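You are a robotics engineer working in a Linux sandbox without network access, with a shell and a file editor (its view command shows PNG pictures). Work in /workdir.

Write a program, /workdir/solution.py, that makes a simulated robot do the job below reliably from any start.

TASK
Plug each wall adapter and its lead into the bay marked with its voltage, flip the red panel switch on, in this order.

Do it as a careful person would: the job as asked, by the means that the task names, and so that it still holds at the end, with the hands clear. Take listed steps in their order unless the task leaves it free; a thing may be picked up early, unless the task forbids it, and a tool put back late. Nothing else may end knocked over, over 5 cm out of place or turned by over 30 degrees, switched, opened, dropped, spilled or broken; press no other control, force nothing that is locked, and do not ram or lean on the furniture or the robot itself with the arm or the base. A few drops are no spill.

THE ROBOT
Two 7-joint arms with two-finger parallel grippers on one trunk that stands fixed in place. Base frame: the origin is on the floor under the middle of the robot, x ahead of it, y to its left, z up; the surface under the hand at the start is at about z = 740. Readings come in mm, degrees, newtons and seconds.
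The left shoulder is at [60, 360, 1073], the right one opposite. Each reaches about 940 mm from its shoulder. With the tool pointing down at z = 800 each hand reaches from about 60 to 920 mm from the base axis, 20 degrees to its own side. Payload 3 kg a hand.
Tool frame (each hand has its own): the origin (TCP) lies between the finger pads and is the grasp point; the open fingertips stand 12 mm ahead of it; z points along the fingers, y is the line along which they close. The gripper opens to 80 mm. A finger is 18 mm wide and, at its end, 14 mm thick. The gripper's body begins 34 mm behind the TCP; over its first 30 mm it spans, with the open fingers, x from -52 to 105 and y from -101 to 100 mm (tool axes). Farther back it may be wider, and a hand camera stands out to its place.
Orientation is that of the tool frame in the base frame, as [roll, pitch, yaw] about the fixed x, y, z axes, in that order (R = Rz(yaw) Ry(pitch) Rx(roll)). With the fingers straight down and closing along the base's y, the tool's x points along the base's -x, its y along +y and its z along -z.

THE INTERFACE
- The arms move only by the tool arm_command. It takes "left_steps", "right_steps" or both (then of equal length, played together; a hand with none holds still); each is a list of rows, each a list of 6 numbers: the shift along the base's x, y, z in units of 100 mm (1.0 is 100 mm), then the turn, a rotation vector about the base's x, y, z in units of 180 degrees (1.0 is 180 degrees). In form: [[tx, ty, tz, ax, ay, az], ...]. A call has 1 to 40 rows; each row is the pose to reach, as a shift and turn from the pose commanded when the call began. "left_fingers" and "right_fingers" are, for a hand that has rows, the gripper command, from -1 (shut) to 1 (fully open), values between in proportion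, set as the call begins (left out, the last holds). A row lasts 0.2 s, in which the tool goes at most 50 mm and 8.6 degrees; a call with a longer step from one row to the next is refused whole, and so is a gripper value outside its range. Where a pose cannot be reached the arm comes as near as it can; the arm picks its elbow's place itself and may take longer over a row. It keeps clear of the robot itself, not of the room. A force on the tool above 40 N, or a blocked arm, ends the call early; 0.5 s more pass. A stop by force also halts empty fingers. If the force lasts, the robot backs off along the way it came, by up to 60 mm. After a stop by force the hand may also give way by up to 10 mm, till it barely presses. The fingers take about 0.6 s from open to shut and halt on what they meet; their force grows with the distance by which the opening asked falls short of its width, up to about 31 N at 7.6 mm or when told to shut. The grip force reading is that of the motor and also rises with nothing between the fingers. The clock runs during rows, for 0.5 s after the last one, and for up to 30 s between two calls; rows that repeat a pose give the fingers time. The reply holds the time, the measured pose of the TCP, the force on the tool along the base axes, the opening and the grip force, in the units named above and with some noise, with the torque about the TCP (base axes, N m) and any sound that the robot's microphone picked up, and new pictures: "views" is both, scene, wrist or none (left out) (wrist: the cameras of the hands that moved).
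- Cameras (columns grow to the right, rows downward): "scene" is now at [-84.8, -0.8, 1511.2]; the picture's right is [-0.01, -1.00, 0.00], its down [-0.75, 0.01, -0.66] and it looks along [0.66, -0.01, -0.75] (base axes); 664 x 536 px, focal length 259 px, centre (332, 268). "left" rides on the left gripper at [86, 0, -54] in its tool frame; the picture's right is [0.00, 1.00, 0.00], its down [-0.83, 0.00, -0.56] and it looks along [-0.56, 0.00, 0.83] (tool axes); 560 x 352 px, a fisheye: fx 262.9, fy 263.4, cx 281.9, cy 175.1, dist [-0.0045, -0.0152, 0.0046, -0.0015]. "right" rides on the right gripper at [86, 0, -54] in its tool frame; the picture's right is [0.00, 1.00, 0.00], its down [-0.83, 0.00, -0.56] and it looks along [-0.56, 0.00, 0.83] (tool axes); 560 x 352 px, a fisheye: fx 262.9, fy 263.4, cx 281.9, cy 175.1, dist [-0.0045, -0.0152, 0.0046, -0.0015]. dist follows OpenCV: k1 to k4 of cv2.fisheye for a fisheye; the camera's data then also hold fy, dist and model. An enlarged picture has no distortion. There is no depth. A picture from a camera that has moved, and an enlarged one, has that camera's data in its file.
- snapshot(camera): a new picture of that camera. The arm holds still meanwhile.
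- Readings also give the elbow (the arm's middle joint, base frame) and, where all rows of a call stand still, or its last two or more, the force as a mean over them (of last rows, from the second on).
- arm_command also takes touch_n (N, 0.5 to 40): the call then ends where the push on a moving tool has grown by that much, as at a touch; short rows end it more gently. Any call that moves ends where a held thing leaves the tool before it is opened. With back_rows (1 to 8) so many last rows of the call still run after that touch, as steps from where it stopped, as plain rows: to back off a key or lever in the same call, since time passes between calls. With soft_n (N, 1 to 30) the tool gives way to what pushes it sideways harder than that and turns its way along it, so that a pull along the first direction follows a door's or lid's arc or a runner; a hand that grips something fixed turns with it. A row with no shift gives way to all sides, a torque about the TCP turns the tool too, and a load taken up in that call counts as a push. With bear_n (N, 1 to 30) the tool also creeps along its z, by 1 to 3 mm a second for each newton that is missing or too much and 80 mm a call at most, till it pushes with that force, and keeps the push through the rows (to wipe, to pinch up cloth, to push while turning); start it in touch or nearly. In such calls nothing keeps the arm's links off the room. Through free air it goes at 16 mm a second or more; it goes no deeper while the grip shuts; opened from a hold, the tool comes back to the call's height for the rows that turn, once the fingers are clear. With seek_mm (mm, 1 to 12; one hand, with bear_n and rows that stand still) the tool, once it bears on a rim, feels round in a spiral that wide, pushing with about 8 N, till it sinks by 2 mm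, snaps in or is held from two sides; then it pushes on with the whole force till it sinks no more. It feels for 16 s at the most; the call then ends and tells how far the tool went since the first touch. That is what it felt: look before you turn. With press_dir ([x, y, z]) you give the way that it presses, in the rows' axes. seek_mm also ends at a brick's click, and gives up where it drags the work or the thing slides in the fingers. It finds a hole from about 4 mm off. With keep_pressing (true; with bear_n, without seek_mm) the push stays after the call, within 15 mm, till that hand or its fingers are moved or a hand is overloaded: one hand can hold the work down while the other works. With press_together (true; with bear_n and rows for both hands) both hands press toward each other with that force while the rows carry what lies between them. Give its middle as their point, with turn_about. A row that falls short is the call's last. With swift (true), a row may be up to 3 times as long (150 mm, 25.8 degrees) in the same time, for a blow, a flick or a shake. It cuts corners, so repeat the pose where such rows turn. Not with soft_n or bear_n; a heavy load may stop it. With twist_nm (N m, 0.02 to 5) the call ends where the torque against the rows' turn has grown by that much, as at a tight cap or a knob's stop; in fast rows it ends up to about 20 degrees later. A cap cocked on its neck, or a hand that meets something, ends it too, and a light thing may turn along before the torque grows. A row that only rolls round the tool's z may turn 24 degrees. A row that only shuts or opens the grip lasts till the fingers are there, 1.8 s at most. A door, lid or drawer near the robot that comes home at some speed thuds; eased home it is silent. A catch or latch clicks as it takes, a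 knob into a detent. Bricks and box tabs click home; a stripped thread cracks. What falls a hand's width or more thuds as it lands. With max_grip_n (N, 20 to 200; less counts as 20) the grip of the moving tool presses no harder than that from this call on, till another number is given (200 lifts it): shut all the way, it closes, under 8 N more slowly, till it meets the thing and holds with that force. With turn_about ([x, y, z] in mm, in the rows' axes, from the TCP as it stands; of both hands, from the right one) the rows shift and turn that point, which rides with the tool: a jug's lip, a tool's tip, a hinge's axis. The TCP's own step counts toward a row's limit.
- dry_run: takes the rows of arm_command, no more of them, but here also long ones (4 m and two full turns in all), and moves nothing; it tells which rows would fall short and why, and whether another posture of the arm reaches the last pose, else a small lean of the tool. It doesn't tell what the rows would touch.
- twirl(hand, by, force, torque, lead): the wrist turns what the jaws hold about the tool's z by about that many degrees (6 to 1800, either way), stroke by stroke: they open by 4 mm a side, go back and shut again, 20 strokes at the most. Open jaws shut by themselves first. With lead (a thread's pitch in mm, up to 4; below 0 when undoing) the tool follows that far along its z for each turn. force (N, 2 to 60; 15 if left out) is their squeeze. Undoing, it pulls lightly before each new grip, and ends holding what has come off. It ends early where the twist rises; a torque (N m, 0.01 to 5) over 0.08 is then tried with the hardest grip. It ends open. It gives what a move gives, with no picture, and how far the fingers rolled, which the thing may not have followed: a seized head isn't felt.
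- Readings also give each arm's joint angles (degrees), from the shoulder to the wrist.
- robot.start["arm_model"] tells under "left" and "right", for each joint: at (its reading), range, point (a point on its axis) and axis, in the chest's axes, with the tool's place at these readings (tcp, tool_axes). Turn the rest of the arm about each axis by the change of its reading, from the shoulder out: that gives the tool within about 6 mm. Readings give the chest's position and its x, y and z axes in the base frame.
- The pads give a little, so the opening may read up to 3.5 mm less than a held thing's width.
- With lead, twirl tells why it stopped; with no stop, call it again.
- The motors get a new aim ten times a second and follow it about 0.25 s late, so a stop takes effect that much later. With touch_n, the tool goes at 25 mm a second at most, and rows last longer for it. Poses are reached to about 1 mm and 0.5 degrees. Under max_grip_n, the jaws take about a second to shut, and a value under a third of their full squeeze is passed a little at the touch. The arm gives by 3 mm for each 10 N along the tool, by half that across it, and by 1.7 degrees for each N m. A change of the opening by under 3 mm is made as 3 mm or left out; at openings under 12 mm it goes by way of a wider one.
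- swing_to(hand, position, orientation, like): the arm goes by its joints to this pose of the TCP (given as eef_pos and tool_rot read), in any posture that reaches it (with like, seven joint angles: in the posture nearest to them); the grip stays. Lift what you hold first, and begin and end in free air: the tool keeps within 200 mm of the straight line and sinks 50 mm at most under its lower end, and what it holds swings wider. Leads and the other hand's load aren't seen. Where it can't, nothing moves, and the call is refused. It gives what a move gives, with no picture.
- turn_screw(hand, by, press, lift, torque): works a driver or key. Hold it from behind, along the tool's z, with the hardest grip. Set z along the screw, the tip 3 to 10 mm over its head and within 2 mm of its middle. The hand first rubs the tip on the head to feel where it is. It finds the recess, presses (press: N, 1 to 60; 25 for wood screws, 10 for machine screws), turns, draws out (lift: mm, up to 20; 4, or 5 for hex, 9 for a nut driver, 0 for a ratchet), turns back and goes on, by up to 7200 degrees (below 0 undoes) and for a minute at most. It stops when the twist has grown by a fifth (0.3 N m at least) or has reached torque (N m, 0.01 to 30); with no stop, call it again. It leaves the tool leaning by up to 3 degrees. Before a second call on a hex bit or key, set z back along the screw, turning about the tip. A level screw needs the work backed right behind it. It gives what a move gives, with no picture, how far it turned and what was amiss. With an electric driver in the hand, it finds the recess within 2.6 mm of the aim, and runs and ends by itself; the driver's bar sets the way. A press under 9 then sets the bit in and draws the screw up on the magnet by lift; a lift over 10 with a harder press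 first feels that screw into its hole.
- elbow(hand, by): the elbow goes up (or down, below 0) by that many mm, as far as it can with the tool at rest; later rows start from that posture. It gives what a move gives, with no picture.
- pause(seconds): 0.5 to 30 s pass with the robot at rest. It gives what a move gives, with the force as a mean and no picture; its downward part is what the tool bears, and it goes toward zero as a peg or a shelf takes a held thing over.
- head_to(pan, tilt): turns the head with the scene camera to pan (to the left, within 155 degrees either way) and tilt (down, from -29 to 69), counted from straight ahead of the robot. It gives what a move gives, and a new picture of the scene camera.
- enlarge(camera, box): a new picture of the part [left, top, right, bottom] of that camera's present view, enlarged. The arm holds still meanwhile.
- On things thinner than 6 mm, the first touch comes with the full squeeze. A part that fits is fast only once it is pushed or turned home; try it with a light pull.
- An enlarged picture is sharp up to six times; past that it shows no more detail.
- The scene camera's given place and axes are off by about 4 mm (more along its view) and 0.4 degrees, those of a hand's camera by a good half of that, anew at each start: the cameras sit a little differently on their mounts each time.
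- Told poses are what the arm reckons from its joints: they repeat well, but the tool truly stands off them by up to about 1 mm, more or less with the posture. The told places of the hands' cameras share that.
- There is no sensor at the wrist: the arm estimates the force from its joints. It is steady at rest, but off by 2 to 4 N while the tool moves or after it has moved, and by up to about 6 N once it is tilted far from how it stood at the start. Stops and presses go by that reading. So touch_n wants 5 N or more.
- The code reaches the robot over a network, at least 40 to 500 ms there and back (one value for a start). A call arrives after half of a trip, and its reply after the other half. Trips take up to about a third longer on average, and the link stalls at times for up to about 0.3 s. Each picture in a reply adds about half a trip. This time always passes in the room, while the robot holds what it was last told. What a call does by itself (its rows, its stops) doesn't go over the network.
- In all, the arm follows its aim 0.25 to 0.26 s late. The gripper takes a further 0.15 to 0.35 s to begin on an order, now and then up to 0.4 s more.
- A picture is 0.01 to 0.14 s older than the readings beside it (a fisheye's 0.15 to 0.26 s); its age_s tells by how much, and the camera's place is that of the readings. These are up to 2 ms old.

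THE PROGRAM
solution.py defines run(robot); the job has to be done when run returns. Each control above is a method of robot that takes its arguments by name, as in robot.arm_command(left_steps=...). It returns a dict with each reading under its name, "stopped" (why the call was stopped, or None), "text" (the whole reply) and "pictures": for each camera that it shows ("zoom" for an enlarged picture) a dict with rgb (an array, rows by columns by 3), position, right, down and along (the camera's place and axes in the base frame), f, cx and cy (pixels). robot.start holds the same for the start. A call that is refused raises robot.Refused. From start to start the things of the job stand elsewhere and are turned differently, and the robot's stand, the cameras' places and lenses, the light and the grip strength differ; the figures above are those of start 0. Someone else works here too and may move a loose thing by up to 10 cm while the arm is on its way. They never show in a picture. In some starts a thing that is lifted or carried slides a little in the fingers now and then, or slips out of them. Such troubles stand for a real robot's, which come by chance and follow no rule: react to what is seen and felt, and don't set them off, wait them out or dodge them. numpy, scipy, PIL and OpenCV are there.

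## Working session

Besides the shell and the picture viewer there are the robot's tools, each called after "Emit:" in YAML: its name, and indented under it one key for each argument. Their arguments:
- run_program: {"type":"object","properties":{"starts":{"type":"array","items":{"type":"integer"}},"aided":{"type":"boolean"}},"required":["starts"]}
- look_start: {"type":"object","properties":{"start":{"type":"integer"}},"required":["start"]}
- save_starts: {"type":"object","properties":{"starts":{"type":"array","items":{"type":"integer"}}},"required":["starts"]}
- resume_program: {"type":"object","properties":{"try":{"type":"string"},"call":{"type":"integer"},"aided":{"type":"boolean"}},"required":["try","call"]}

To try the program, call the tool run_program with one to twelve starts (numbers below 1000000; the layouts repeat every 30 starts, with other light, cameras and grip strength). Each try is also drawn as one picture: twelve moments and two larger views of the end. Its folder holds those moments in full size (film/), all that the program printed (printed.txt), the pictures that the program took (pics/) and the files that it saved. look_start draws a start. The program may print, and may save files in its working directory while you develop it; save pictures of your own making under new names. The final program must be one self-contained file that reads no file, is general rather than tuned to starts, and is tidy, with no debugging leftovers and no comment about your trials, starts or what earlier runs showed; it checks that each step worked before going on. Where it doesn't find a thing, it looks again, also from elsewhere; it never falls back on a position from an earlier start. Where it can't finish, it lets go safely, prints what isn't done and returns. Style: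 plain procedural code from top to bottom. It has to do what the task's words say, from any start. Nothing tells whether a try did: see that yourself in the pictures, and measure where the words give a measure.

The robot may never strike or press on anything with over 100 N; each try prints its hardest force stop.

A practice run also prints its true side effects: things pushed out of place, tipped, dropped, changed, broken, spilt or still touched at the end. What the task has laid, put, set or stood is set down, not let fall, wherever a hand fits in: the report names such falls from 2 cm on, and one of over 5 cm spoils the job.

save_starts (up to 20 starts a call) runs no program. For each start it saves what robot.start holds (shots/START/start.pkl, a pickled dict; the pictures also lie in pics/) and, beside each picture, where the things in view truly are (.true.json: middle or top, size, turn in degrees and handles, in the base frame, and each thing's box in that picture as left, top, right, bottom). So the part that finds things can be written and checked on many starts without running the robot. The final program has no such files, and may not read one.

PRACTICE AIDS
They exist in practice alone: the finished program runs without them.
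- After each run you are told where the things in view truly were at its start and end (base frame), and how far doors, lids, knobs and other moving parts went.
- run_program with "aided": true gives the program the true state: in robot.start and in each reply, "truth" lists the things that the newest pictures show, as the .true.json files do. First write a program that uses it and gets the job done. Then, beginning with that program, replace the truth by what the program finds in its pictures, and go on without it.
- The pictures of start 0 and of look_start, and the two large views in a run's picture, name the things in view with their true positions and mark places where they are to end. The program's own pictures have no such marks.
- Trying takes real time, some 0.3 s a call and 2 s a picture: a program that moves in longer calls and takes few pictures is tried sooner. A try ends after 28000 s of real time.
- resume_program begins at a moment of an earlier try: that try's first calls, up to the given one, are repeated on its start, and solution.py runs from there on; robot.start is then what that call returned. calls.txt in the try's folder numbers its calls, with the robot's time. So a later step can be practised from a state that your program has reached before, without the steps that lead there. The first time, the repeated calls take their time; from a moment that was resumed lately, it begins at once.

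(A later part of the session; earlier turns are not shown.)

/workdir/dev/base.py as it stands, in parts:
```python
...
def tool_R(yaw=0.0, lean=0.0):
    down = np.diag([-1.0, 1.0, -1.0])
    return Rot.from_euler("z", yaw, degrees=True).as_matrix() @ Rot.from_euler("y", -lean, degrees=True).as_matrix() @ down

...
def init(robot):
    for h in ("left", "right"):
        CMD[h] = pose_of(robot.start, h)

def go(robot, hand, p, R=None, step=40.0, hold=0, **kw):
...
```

```bash
cd /workdir; ls -R runs/002_start0; cat runs/002_start0/calls.txt; head -c 1500 runs/002_start0/printed.txt; cat runs/002_start0/pics/001_zoom.json
```

```text
runs/002_start0:
calls.txt
film
film.png
pics
printed.txt
solution.py

runs/002_start0/film:
00_0s.png
01_3s.png
02_3s.png
03_4s.png
04_7s.png
05_7s.png
06_9s.png
07_9s.png
08_16s.png
09_22s.png
10_22s.png
11_22s.png

runs/002_start0/pics:
000_left.json
000_left.png
000_right.json
000_right.png
000_scene.json
000_scene.png
001_zoom.json
001_zoom.png
002_zoom.json
002_zoom.png
003_right.json
003_right.png
003_scene.json
003_scene.png
004_right.json
004_right.png
004_scene.json
004_scene.png
005_zoom.json
005_zoom.png
006_zoom.json
006_zoom.png
007_right.json
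007_right.png
007_scene.json
007_scene.png
008_zoom.json
008_zoom.png
009_right.json
009_right.png
009_scene.json
009_scene.png
014_zoom.json
014_zoom.png
015_left.json
015_left.png
015_scene.json
015_scene.png
1 0.1 s enlarge
2 0.4 s enlarge
3 2.6 s arm_command
4 4.3 s arm_command
5 4.8 s enlarge
6 5.1 s enlarge
7 6.9 s arm_command
8 7.3 s enlarge
9 8.7 s arm_command
10 10.5 s arm_command
11 12.2 s arm_command
12 15.8 s arm_command
13 16.0 s enlarge
14 22.0 s arm_command
[{'name': 'five volt lead', 'centre': [434.0, 205.0, 743.0], 'corners': [[504.0, 220.0, 754.0], [372.0, 246.0, 742.0], [364.0, 203.0, 742.0], [535.0, 154.0, 745.0]], 'top_z': 754.0}, {'name': 'five volt wall adapter', 'centre': [553.0, 208.0, 754.0], 'size': [42.0, 28.0, 99.0], 'yaw': -104.0, 'tilt': 90, 'foot_top_z': [740.0, 768.0]}, {'name': 'five volt barrel plug', 'centre': [556.0, 149.0, 745.0], 'size': [11.0, 11.0, 45.0], 'yaw': -104.0, 'tilt': 90, 'foot_top_z': [740.0, 751.0]}, {'name': 'nine volt lead', 'centre': [449.0, 330.0, 743.0], 'corners': [[559.0, 306.0, 745.0], [513.0, 362.0, 754.0], [379.0, 355.0, 742.0], [379.0, 314.0, 742.0]], 'top_z': 754.0}, {'name': 'nine volt wall adapter', 'centre': [563.0, 362.0, 754.0], 'size': [42.0, 28.0, 99.0], 'yaw': -90.0, 'tilt': 90, 'foot_top_z': [740.0, 768.0]}, {'name': 'nine volt barrel plug', 'centre': [581.0, 306.0, 745.0], 'size': [11.0, 11.0, 45.0], 'yaw': -90.0, 'tilt': 90, 'foot_top_z': [740.0, 751.0]}, {'name': 'twelve volt lead', 'centre': [432.0, 35.0, 744.0], 'corners': [[545.0, 32.0, 746.0], [489.0, 79.0, 754.0], [359.0, 46.0, 742.0], [366.0, 6.0, 742.0]], 'top_z': 754.0}, {'name': 'twelve volt wall adapter', 'centre': [538.0, 88.0, 754.0], 'size': [42.0, 28.0, 99.0], 'yaw': -79.0, 'tilt': 90, 'foot_top_z': [740.0, 768.0]}, {'name': 'twelve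 volt barrel plug', 'centre': [566.0, 36.0, 746.0], 'size': [11.0, 11.0, 45.0], 'yaw': -79.0, 'tilt': 89, 'foot_top_z': [740.0, 752.0]}, {'name': 'fifteen volt lead', 'centre'{"position": [-84.8, -0.8, 1511.2], "right": [-0.0098, -1.0, 0.0], "down": [-0.7494, 0.0073, -0.6621], "along": [0.6621, -0.0065, -0.7494], "f": 955.0, "cx": 376.3, "cy": 417.4, "age_s": 0.038}
```

View /workdir/runs/002_start0/film.png

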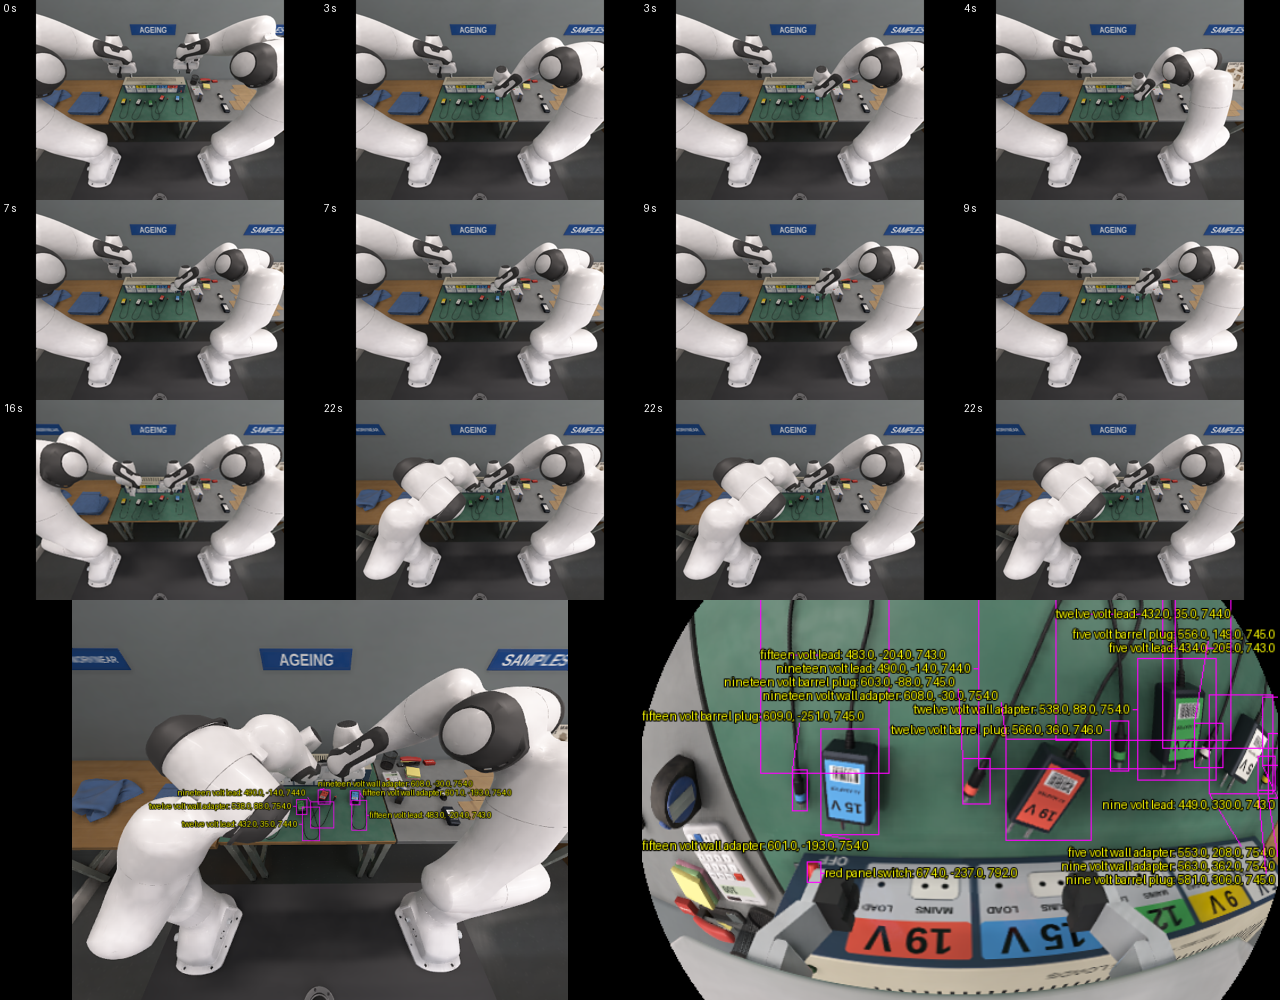

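```bash
cd /workdir; cat > dev/mont.py <<'EOF'
import sys, cv2, numpy as np
def mont(files, out, cols=3, rot=False, w=640):
    ims=[]
    for f in files:
        im=cv2.imread(f) if isinstance(f,str) else f
        if im is None: continue
        if rot and (not isinstance(f,str) or 'scene' not in f): im=im[::-1,::-1].copy()
        s=w/im.shape[1]
        im=cv2.resize(im,None,fx=s,fy=s,interpolation=cv2.INTER_CUBIC if s>1 else cv2.INTER_AREA)
        if isinstance(f,str): cv2.putText(im,f.split('/')[-1],(5,18),0,0.5,(0,255,255),1)
        ims.append(im)
    rows=[]
    for i in range(0,len(ims),cols):
        r=ims[i:i+cols]; h=max(x.shape[0] for x in r)
        r=[np.pad(x,((0,h-x.shape[0]),(0,w-x.shape[1]),(0,0))) for x in r]
        r+= [np.zeros((h,w,3),np.uint8)]*(cols-len(r))
        rows.append(np.hstack(r))
    cv2.imwrite(out,np.vstack(rows))
if __name__=='__main__':
    import argparse
    a=argparse.ArgumentParser(); a.add_argument('files',nargs='+'); a.add_argument('-o',default='/workdir/dev/m.png'); a.add_argument('-c',type=int,default=3); a.add_argument('-r',action='store_true'); a.add_argument('-w',type=int,default=640)
    a=a.parse_args(); mont(a.files,a.o,a.c,a.r,a.w)
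EOF
P=runs/002_start0/pics; python3 dev/mont.py $P/001_zoom.png $P/002_zoom.png $P/006_zoom.png $P/014_zoom.png -c 2 -w 760 -o dev/m1.png;  python3 dev/mont.py $P/003_right.png $P/004_right.png $P/007_right.png $P/009_right.png $P/005_zoom.png $P/008_zoom.png  -r -c 2 -w 800 -o dev/m2.png
```

```text
(no output)
```

View /workdir/dev/m1.png

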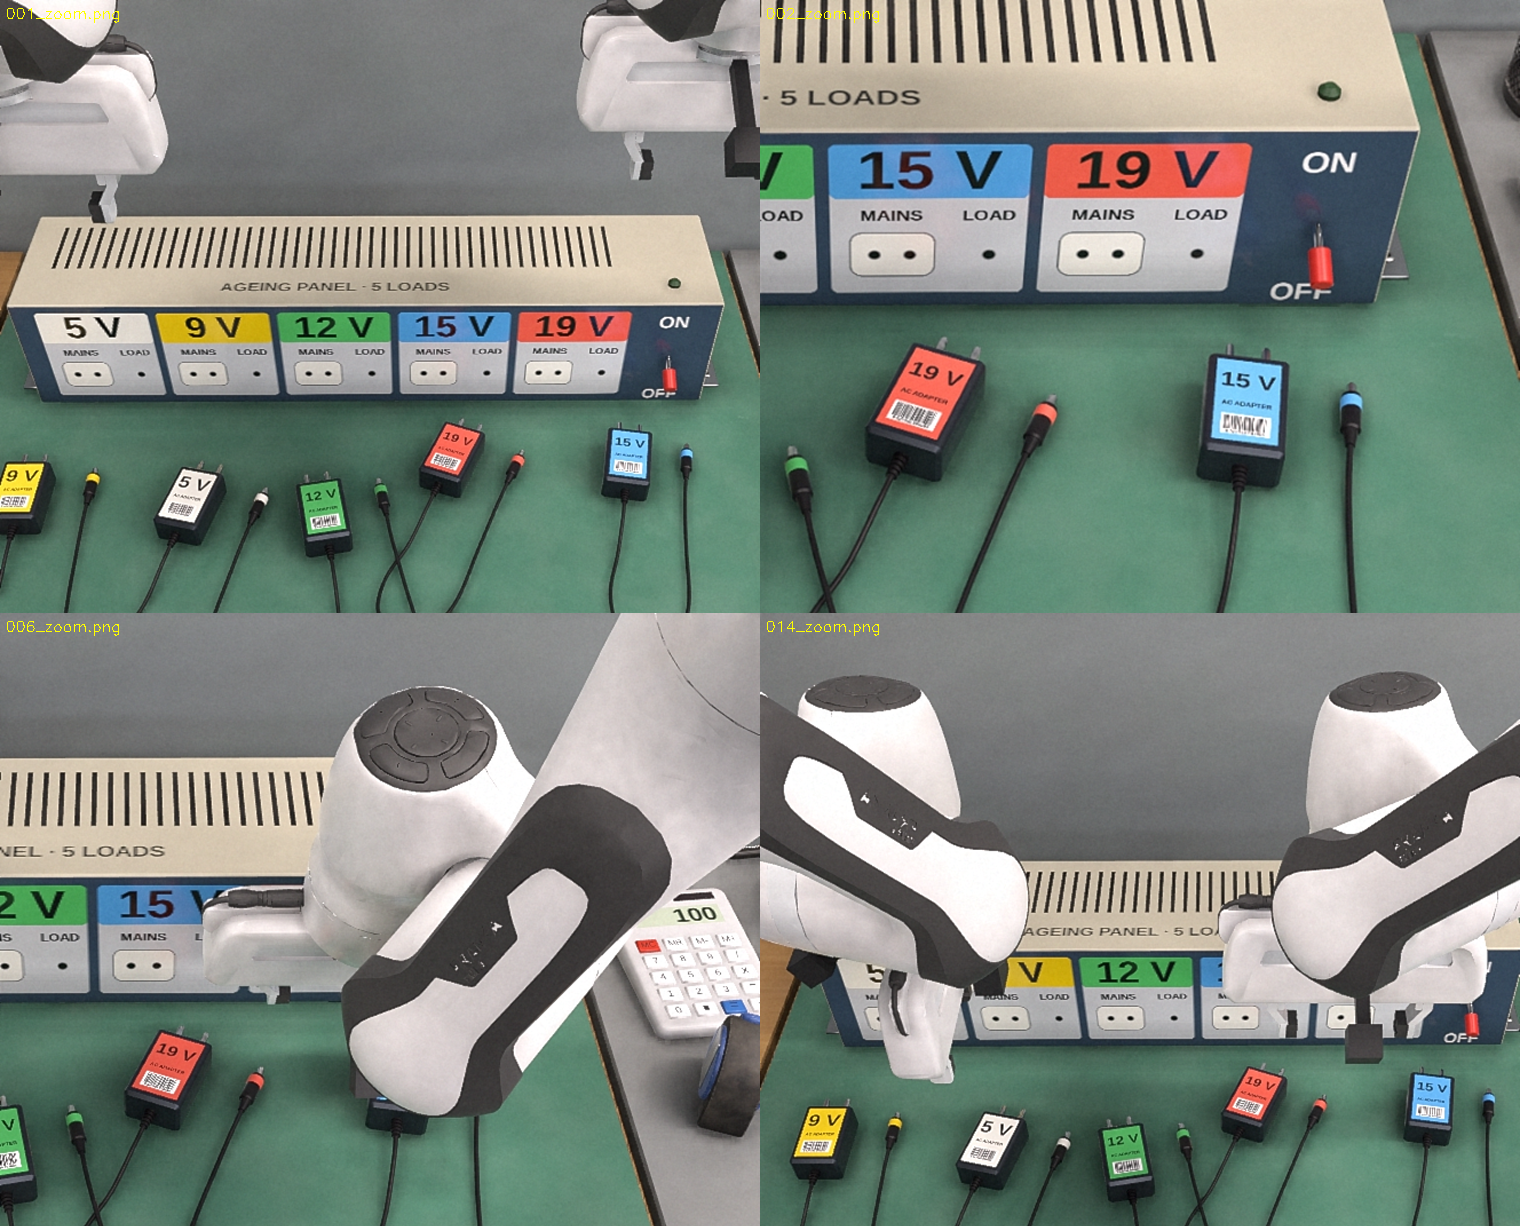

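View /workdir/dev/m2.png

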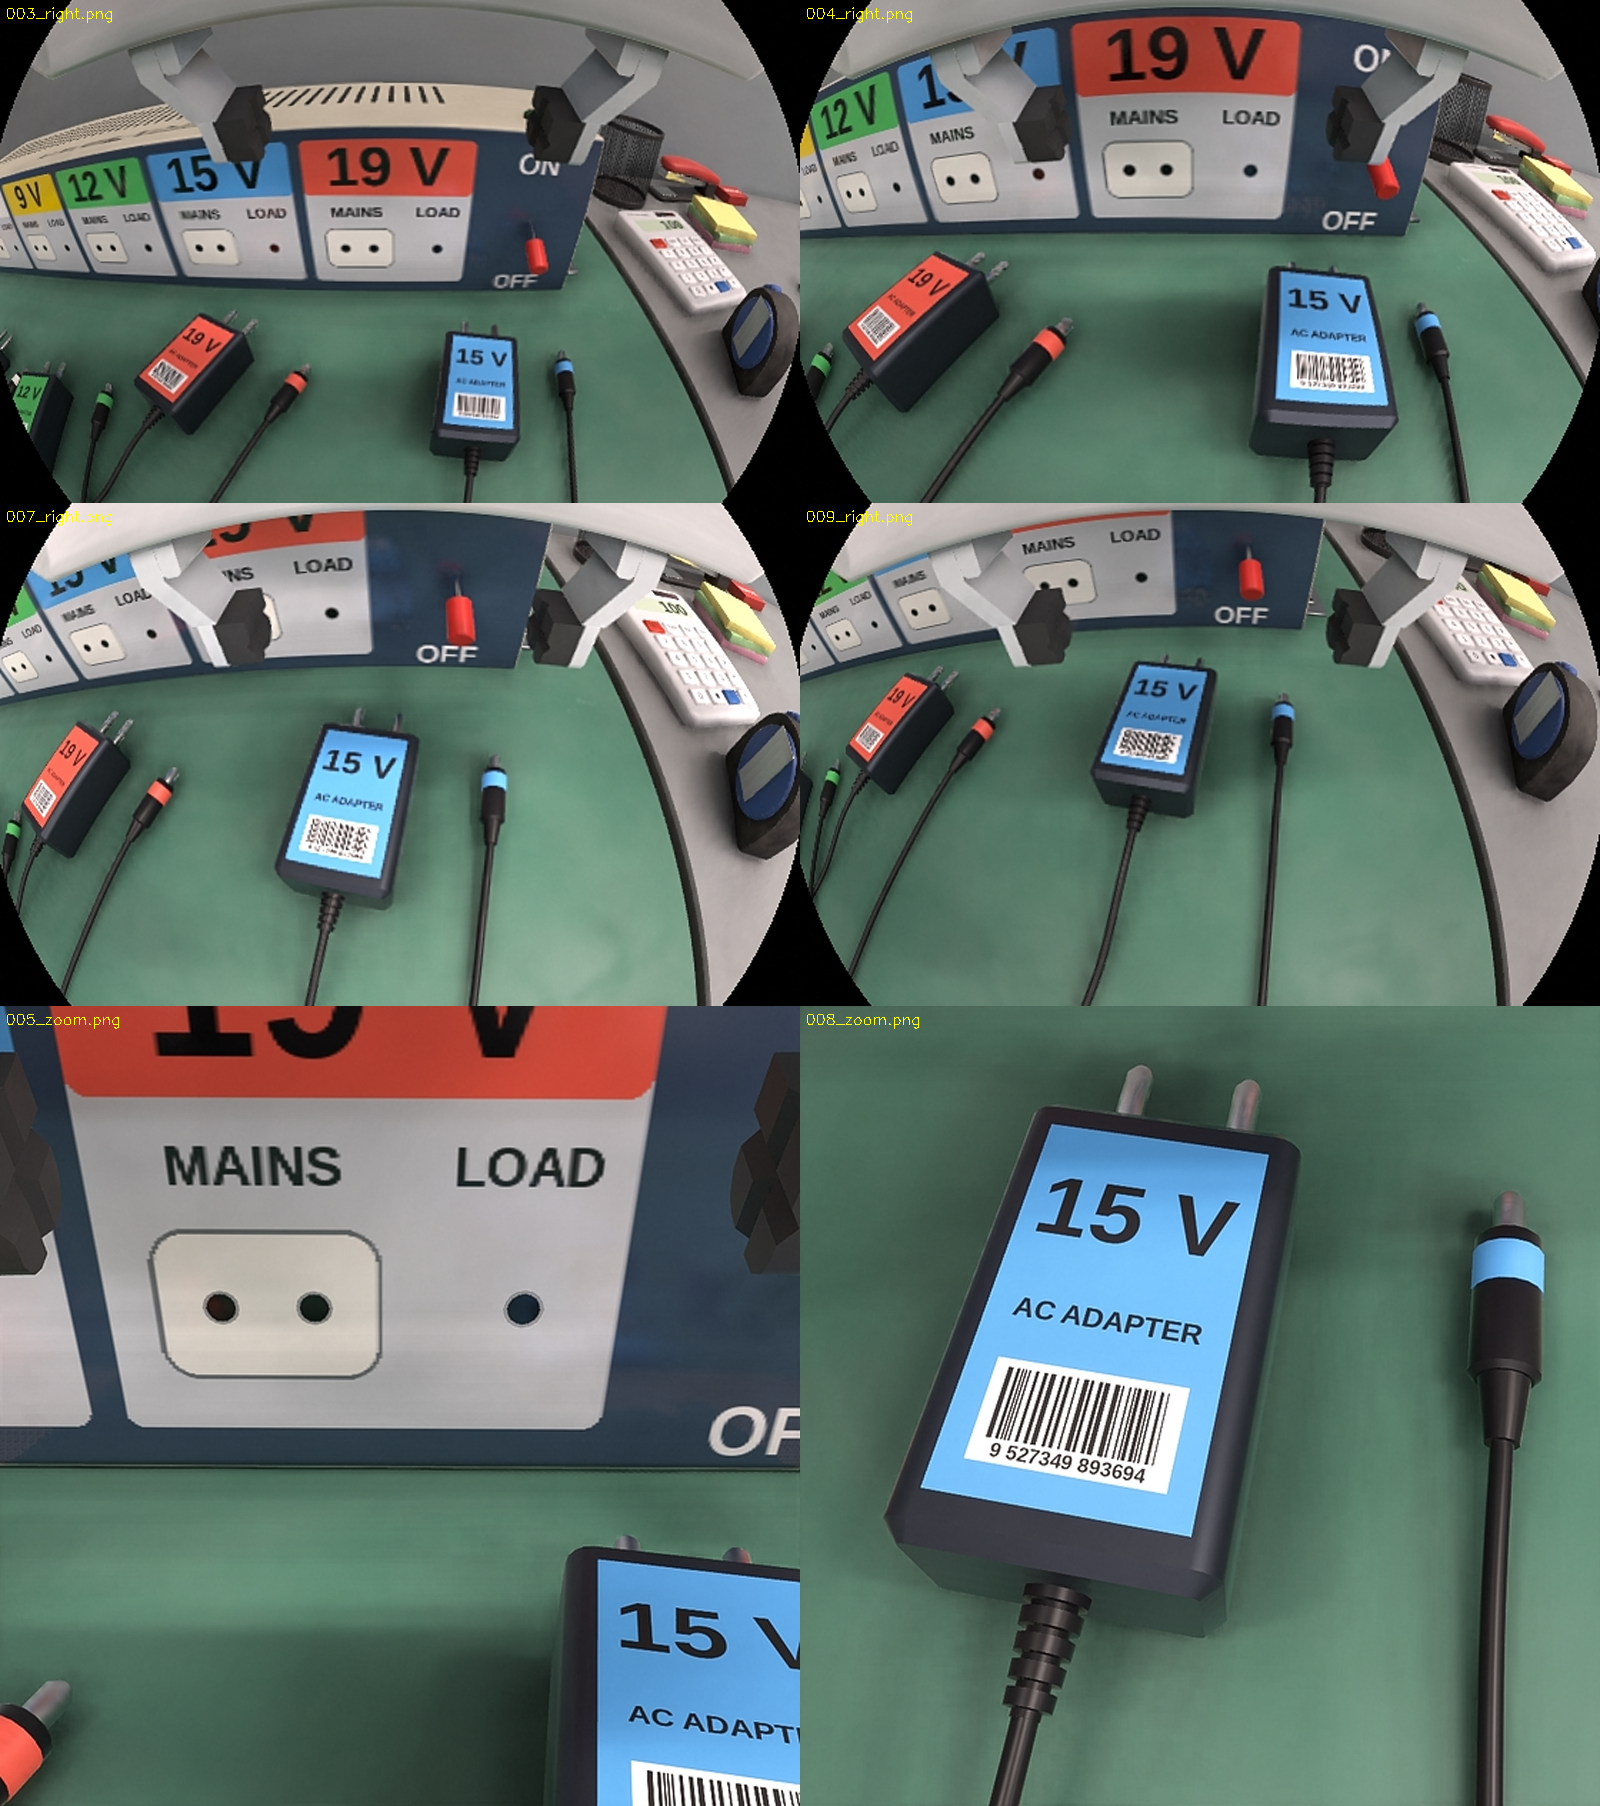

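```bash
cd /workdir; cat > dev/cam.py <<'EOF'
import json, cv2, numpy as np
def load(path):
    path=path[:-4] if path.endswith('.png') else path
    c=json.load(open(path+'.json'))
    for k in ('position','right','down','along','dist'):
        if k in c: c[k]=np.array(c[k],float)
    c['rgb']=cv2.imread(path+'.png')[:,:,::-1].copy()
    return c
def project(c,P):
    d=np.asarray(P,float)-c['position']
    x,y,z=d@c['right'],d@c['down'],d@c['along']
    if c.get('model')=='fisheye':
        r=np.hypot(x,y)+1e-9; t=np.arctan2(r,z); k=c['dist']
        td=t*(1+k[0]*t**2+k[1]*t**4+k[2]*t**6+k[3]*t**8)
        return np.stack([c['cx']+c['f']*td*x/r, c['cy']+c['fy']*td*y/r],-1)
    z=np.maximum(z,1e-3)
    return np.stack([c['cx']+c['f']*x/z, c['cy']+c['f']*y/z],-1)
def ray(c,uv):
    uv=np.asarray(uv,float)
    x=(uv[...,0]-c['cx'])/c['f']; y=(uv[...,1]-c['cy'])/c.get('fy',c['f'])
    z=np.ones_like(x)
    if c.get('model')=='fisheye':
        td=np.hypot(x,y)+1e-12; t=td.copy(); k=c['dist']
        for _ in range(10): t=td/(1+k[0]*t**2+k[1]*t**4+k[2]*t**6+k[3]*t**8)
        x,y,z=x/td*np.sin(t),y/td*np.sin(t),np.cos(t)
    d=x[...,None]*c['right']+y[...,None]*c['down']+z[...,None]*c['along']
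    return d/np.linalg.norm(d,axis=-1,keepdims=True)
def flat(c,o,u,v,nu,nv,s):
    a,b=np.meshgrid(np.arange(nu)*s,np.arange(nv)*s)
    P=np.array(o,float)+a[...,None]*np.array(u,float)+b[...,None]*np.array(v,float)
    m=project(c,P).astype(np.float32)-0.5
    return cv2.remap(c['rgb'],m[...,0],m[...,1],cv2.INTER_LINEAR)
def tri(cs,uvs):
    A=np.zeros((3,3));b=np.zeros(3)
    for c,uv in zip(cs,uvs):
        d=ray(c,uv);M=np.eye(3)-np.outer(d,d);A+=M;b+=M@c['position']
    return np.linalg.solve(A,b)
EOF
cat > dev/t1.py <<'EOF'
from cam import *
P='/workdir/runs/002_start0/pics/'
ims=[]
for n in ['001_zoom','003_right','004_right','005_zoom']:
    c=load(P+n)
    im=flat(c,[695,0,880],[0,-1,0],[0,0,-1],1500,750,0.2)[:,:,::-1].copy()
    for y in range(0,-300,-20):
        cv2.line(im,(int(-y*5),0),(int(-y*5),10),(0,255,255),1); cv2.putText(im,str(y),(int(-y*5),22),0,0.4,(0,255,255),1)
    for z in range(880,730,-10):
        cv2.line(im,(0,(880-z)*5),(1500,(880-z)*5),(0,255,255),1) if z%20==0 else 0; cv2.putText(im,str(z),(12,(880-z)*5),0,0.4,(0,255,255),1)
    ims.append(im)
cv2.imwrite('m.png',np.vstack([ims[0],ims[1],ims[3]]))
EOF
cd dev; python3 t1.py
```

```text
(no output)
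```

View /workdir/dev/m.png

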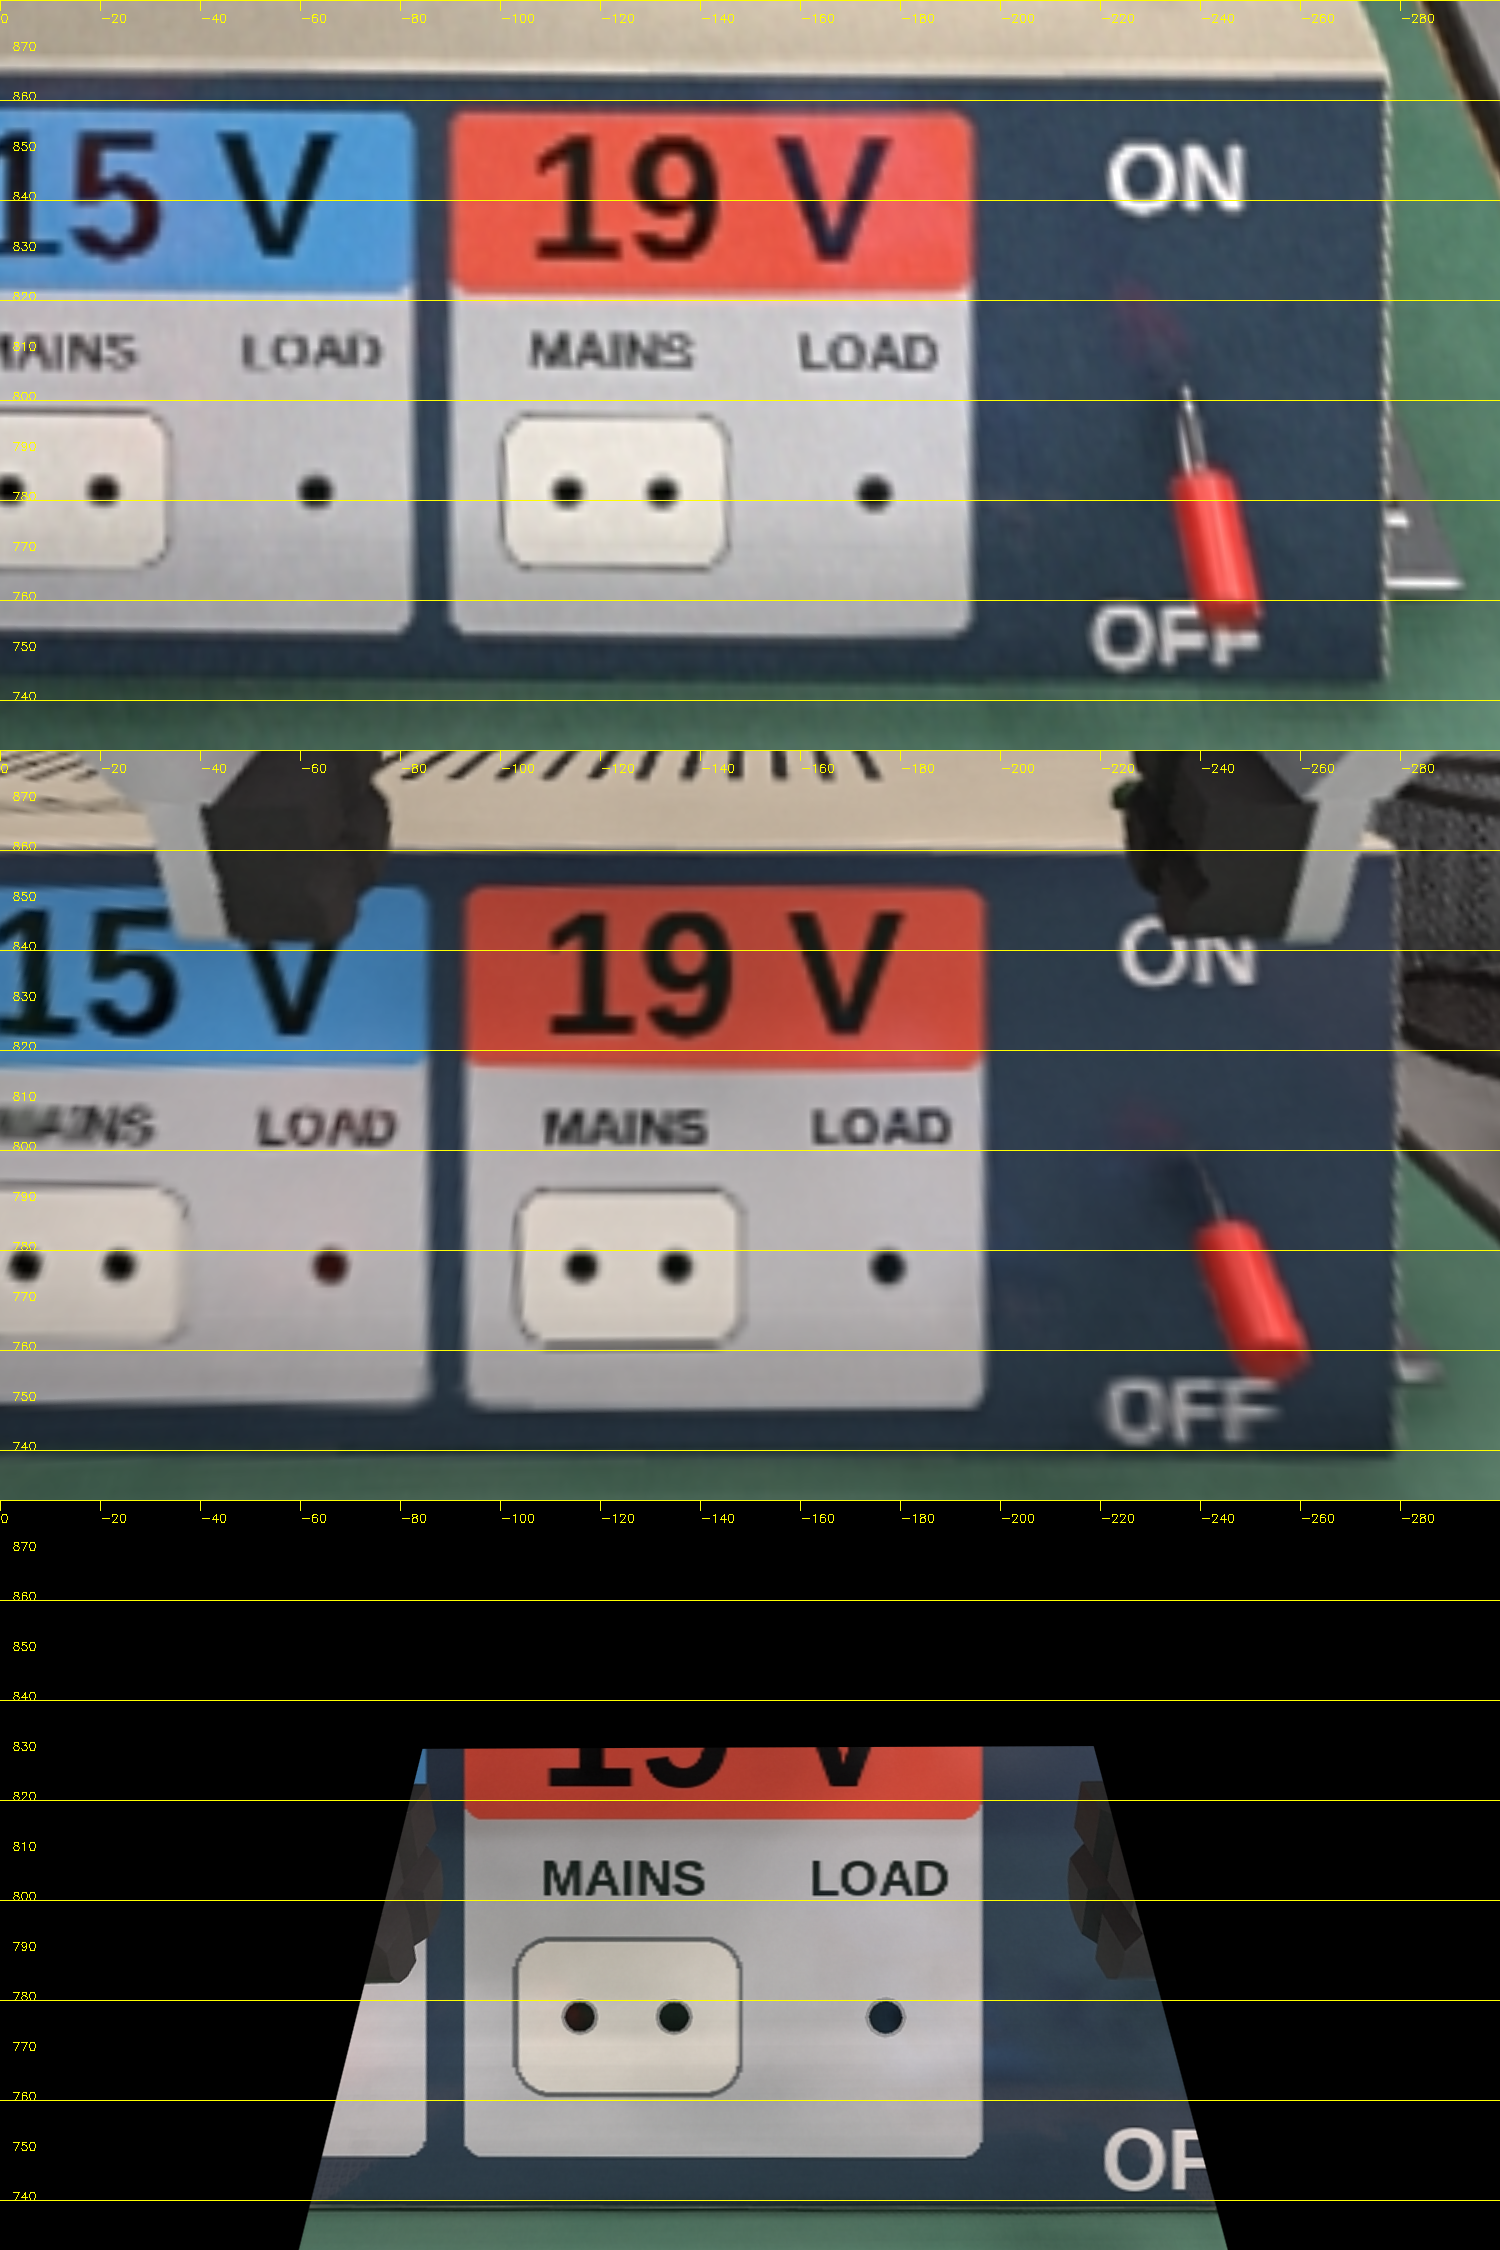

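```bash
cd /workdir; cat dev/base.py > solution.py; cat >> solution.py <<'EOF'

def run(robot):
    init(robot)
    r = go(robot, "right", [500, -80, 1000], tool_R(0, 0), hold=2, fingers=-0.5)
    r = go(robot, "left", [500, 170, 1060], tool_R(-90, 50), hold=2, views="both")
    r = robot.enlarge(camera="left", box=[190, 70, 370, 250])
    r = robot.enlarge(camera="left", box=[240, 110, 320, 190])
    r = go(robot, "right", [500, -80, 1000], tool_R(90, 0), hold=2)
    r = robot.enlarge(camera="left", box=[170, 70, 390, 250])
    r = robot.enlarge(camera="left", box=[240, 110, 320, 190])
    r = go(robot, "left", [500, 300, 1060], tool_R(0, 0), hold=2)
    # feel the panel with the gripper's body
    for lean in (0, 10, 20, 30):
        go(robot, "right", [600, -100, 880], tool_R(0, lean), fingers=-1)
        go(robot, "right", [630, -100, 805], tool_R(0, lean), hold=2)
        r = go(robot, "right", [690, -100, 805], step=2, touch_n=6, views="wrist")
        print("lean", lean, r["right_eef_pos"], r["right_tool_rot"], r["right_ft_force"], r["right_moment"])
        go(robot, "right", [620, -100, 805])
    # feel the table with the camera
    for lean in (0, 15, 20, 25, 30, 35):
        go(robot, "right", [620, -125, 830], tool_R(0, lean), fingers=-1)
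        go(robot, "right", [620, -125, 790], tool_R(0, lean), hold=2)
        r = go(robot, "right", [620, -125, 748], step=2, touch_n=6)
        print("lean", lean, r["right_eef_pos"], r["right_tool_rot"], r["right_ft_force"], r["right_moment"])
        go(robot, "right", [620, -125, 800])
EOF
```

```text
(no output)
```

Emit:
run_program:
  starts: [0]
  aided: true

```text
start 0: the program ran to its end; ended at 98 s after 48 calls; force stops 0; side effects: none; picture: runs/003_start0/film.png
truly, at the start (base frame, mm): five volt lead middle [434.0, 205.0, 743.0]; five volt wall adapter middle [553.0, 208.0, 754.0], turned -104.0 degrees; five volt barrel plug middle [556.0, 149.0, 745.0], turned -104.0 degrees; nine volt lead middle [449.0, 330.0, 743.0]; nine volt wall adapter middle [563.0, 362.0, 754.0], turned -90.0 degrees; nine volt barrel plug middle [581.0, 306.0, 745.0], turned -90.0 degrees; twelve volt lead middle [432.0, 35.0, 744.0]; twelve volt wall adapter middle [538.0, 88.0, 754.0], turned -79.0 degrees; twelve volt barrel plug middle [566.0, 36.0, 746.0], turned -79.0 degrees; fifteen volt lead middle [483.0, -204.0, 743.0]; fifteen volt wall adapter middle [601.0, -193.0, 754.0], turned -100.0 degrees; fifteen volt barrel plug middle [609.0, -251.0, 745.0], turned -100.0 degrees; nineteen volt lead middle [490.0, -14.0, 744.0]; nineteen volt wall adapter middle [608.0, -30.0, 754.0], turned -113.0 degrees; nineteen volt barrel plug middle [603.0, -88.0, 745.0], turned -113.0 degrees; red panel switch middle [674.0, -237.0, 792.0], turned to -25.0 degrees (shut -25.0, open 25.0)
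truly, at the end (base frame, mm): five volt lead middle [434.0, 205.0, 743.0]; five volt wall adapter middle [553.0, 208.0, 754.0], turned -104.0 degrees; five volt barrel plug middle [556.0, 149.0, 745.0], turned -104.0 degrees; nine volt lead middle [449.0, 330.0, 743.0]; nine volt wall adapter middle [563.0, 362.0, 754.0], turned -90.0 degrees; twelve volt lead middle [432.0, 35.0, 744.0]; twelve volt wall adapter middle [538.0, 88.0, 754.0], turned -79.0 degrees; twelve volt barrel plug middle [566.0, 36.0, 746.0], turned -79.0 degrees; fifteen volt lead middle [483.0, -204.0, 743.0]; fifteen volt wall adapter middle [601.0, -193.0, 754.0], turned -100.0 degrees; nineteen volt lead middle [490.0, -14.0, 744.0]; nineteen volt wall adapter middle [608.0, -30.0, 754.0], turned -113.0 degrees; nineteen volt barrel plug middle [603.0, -88.0, 745.0], turned -113.0 degrees; red panel switch middle [674.0, -237.0, 792.0], turned to -25.0 degrees (shut -25.0, open 25.0); tape measure middle [595.0, -425.0, 773.0], turned -20.0 degrees; calculator middle [730.0, -435.0, 750.0], turned -84.0 degrees
truly, parts that move: red panel switch turns from -25 (shut) to 25 (open) degrees: -25 at the start, -25 to -25 on the way, -25 at the end
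now lies on the row's line, as far along as the tool got
lean 0 [642.6, -99.7, 804.6] [-179.9, -0.1, -179.9] [0.1, 3.0, -2.0] [-0.4, -0.2, 0.17]
STOPPED stopped in row 13 (right hand): the force on the tool changed by as much as was asked; the commanded pose now lies on the row's line, as far along as the tool got
lean 10 [651.6, -100.0, 805.4] [179.8, 10.2, 179.9] [-1.6, 1.4, -1.2] [-0.15, -0.26, 0.19]
STOPPED stopped in row 20 (right hand): the force on the tool changed by as much as was asked; the commanded pose now lies on the row's line, as far along as the tool got
lean 20 [665.1, -100.1, 805.9] [180.0, 20.3, -180.0] [-2.5, -0.2, 3.0] [-0.02, -0.3, -0.01]
STOPPED stopped in row 25 (right hand): the force on the tool changed by as much as was asked; the commanded pose now lies on the row's line, as far along as the tool got
lean 30 [676.0, -100.3, 804.0] [180.0, 29.5, -179.9] [-0.7, 4.2, -1.6] [-0.49, -0.23, 0.14]
STOPPED stopped in row 21 (right hand): the force on the tool changed by as much as was asked; the commanded pose now lies on the row's line, as far along as the tool got
lean 0 [620.7, -124.8, 752.4] [-179.8, 0.1, -179.9] [0.9, 2.2, 1.4] [0.0, -0.05, 0.09]
STOPPED stopped in row 20 (right hand): the force on the tool changed by as much as was asked; the commanded pose now lies on the row's line, as far along as the tool got
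lean 15 [619.8, -124.6, 754.5] [179.7, 15.1, -180.0] [0.5, 3.5, 0.7] [-0.48, -0.01, 0.13]
STOPPED stopped in row 20 (right hand): the force on the tool changed by as much as was asked; the commanded pose now lies on the row's line, as far along as the tool got
lean 20 [619.8, -125.7, 754.5] [180.0, 19.9, 179.6] [0.9, 2.7, 1.2] [-0.18, 0.16, 0.01]
STOPPED stopped in row 20 (right hand): the force on the tool changed by as much as was asked; the commanded pose now lies on the row's line, as far along as the tool got
lean 25 [619.6, -124.7, 754.9] [-179.8, 24.9, -179.8] [-0.2, 3.1, -0.2] [-0.32, -0.11, -0.06]
STOPPED stopped in row 20 (right hand): the force on the tool changed by as much as was asked; the commanded pose now lies on the row's line, as far along as the tool got
lean 30 [620.2, -125.1, 755.2] [179.8, 30.0, -179.9] [-0.7, 2.9, 0.8] [-0.39, -0.02, 0.11]
STOPPED stopped in row 20 (right hand): the force on the tool changed by as much as was asked; the commanded pose now lies on the row's line, as far along as the tool got
lean 35 [619.8, -124.6, 755.3] [-179.8, 34.9, -180.0] [-0.6, 3.8, 1.6] [-0.38, 0.05, 0.04]
```

```bash
cd /workdir; ls runs/003_start0/pics; P=runs/003_start0/pics; python3 dev/mont.py $P/*zoom.png -r -c 2 -w 800 -o dev/m1.png; python3 dev/mont.py $P/0[1-3]*right.png runs/003_start0/film/1*.png -c 3 -w 600 -o dev/m2.png
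```

```text
000_left.json
000_left.png
000_right.json
000_right.png
000_scene.json
000_scene.png
002_left.json
002_left.png
002_scene.json
002_scene.png
003_zoom.json
003_zoom.png
004_zoom.json
004_zoom.png
006_zoom.json
006_zoom.png
007_zoom.json
007_zoom.png
012_right.json
012_right.png
017_right.json
017_right.png
022_right.json
022_right.png
027_right.json
027_right.png
```

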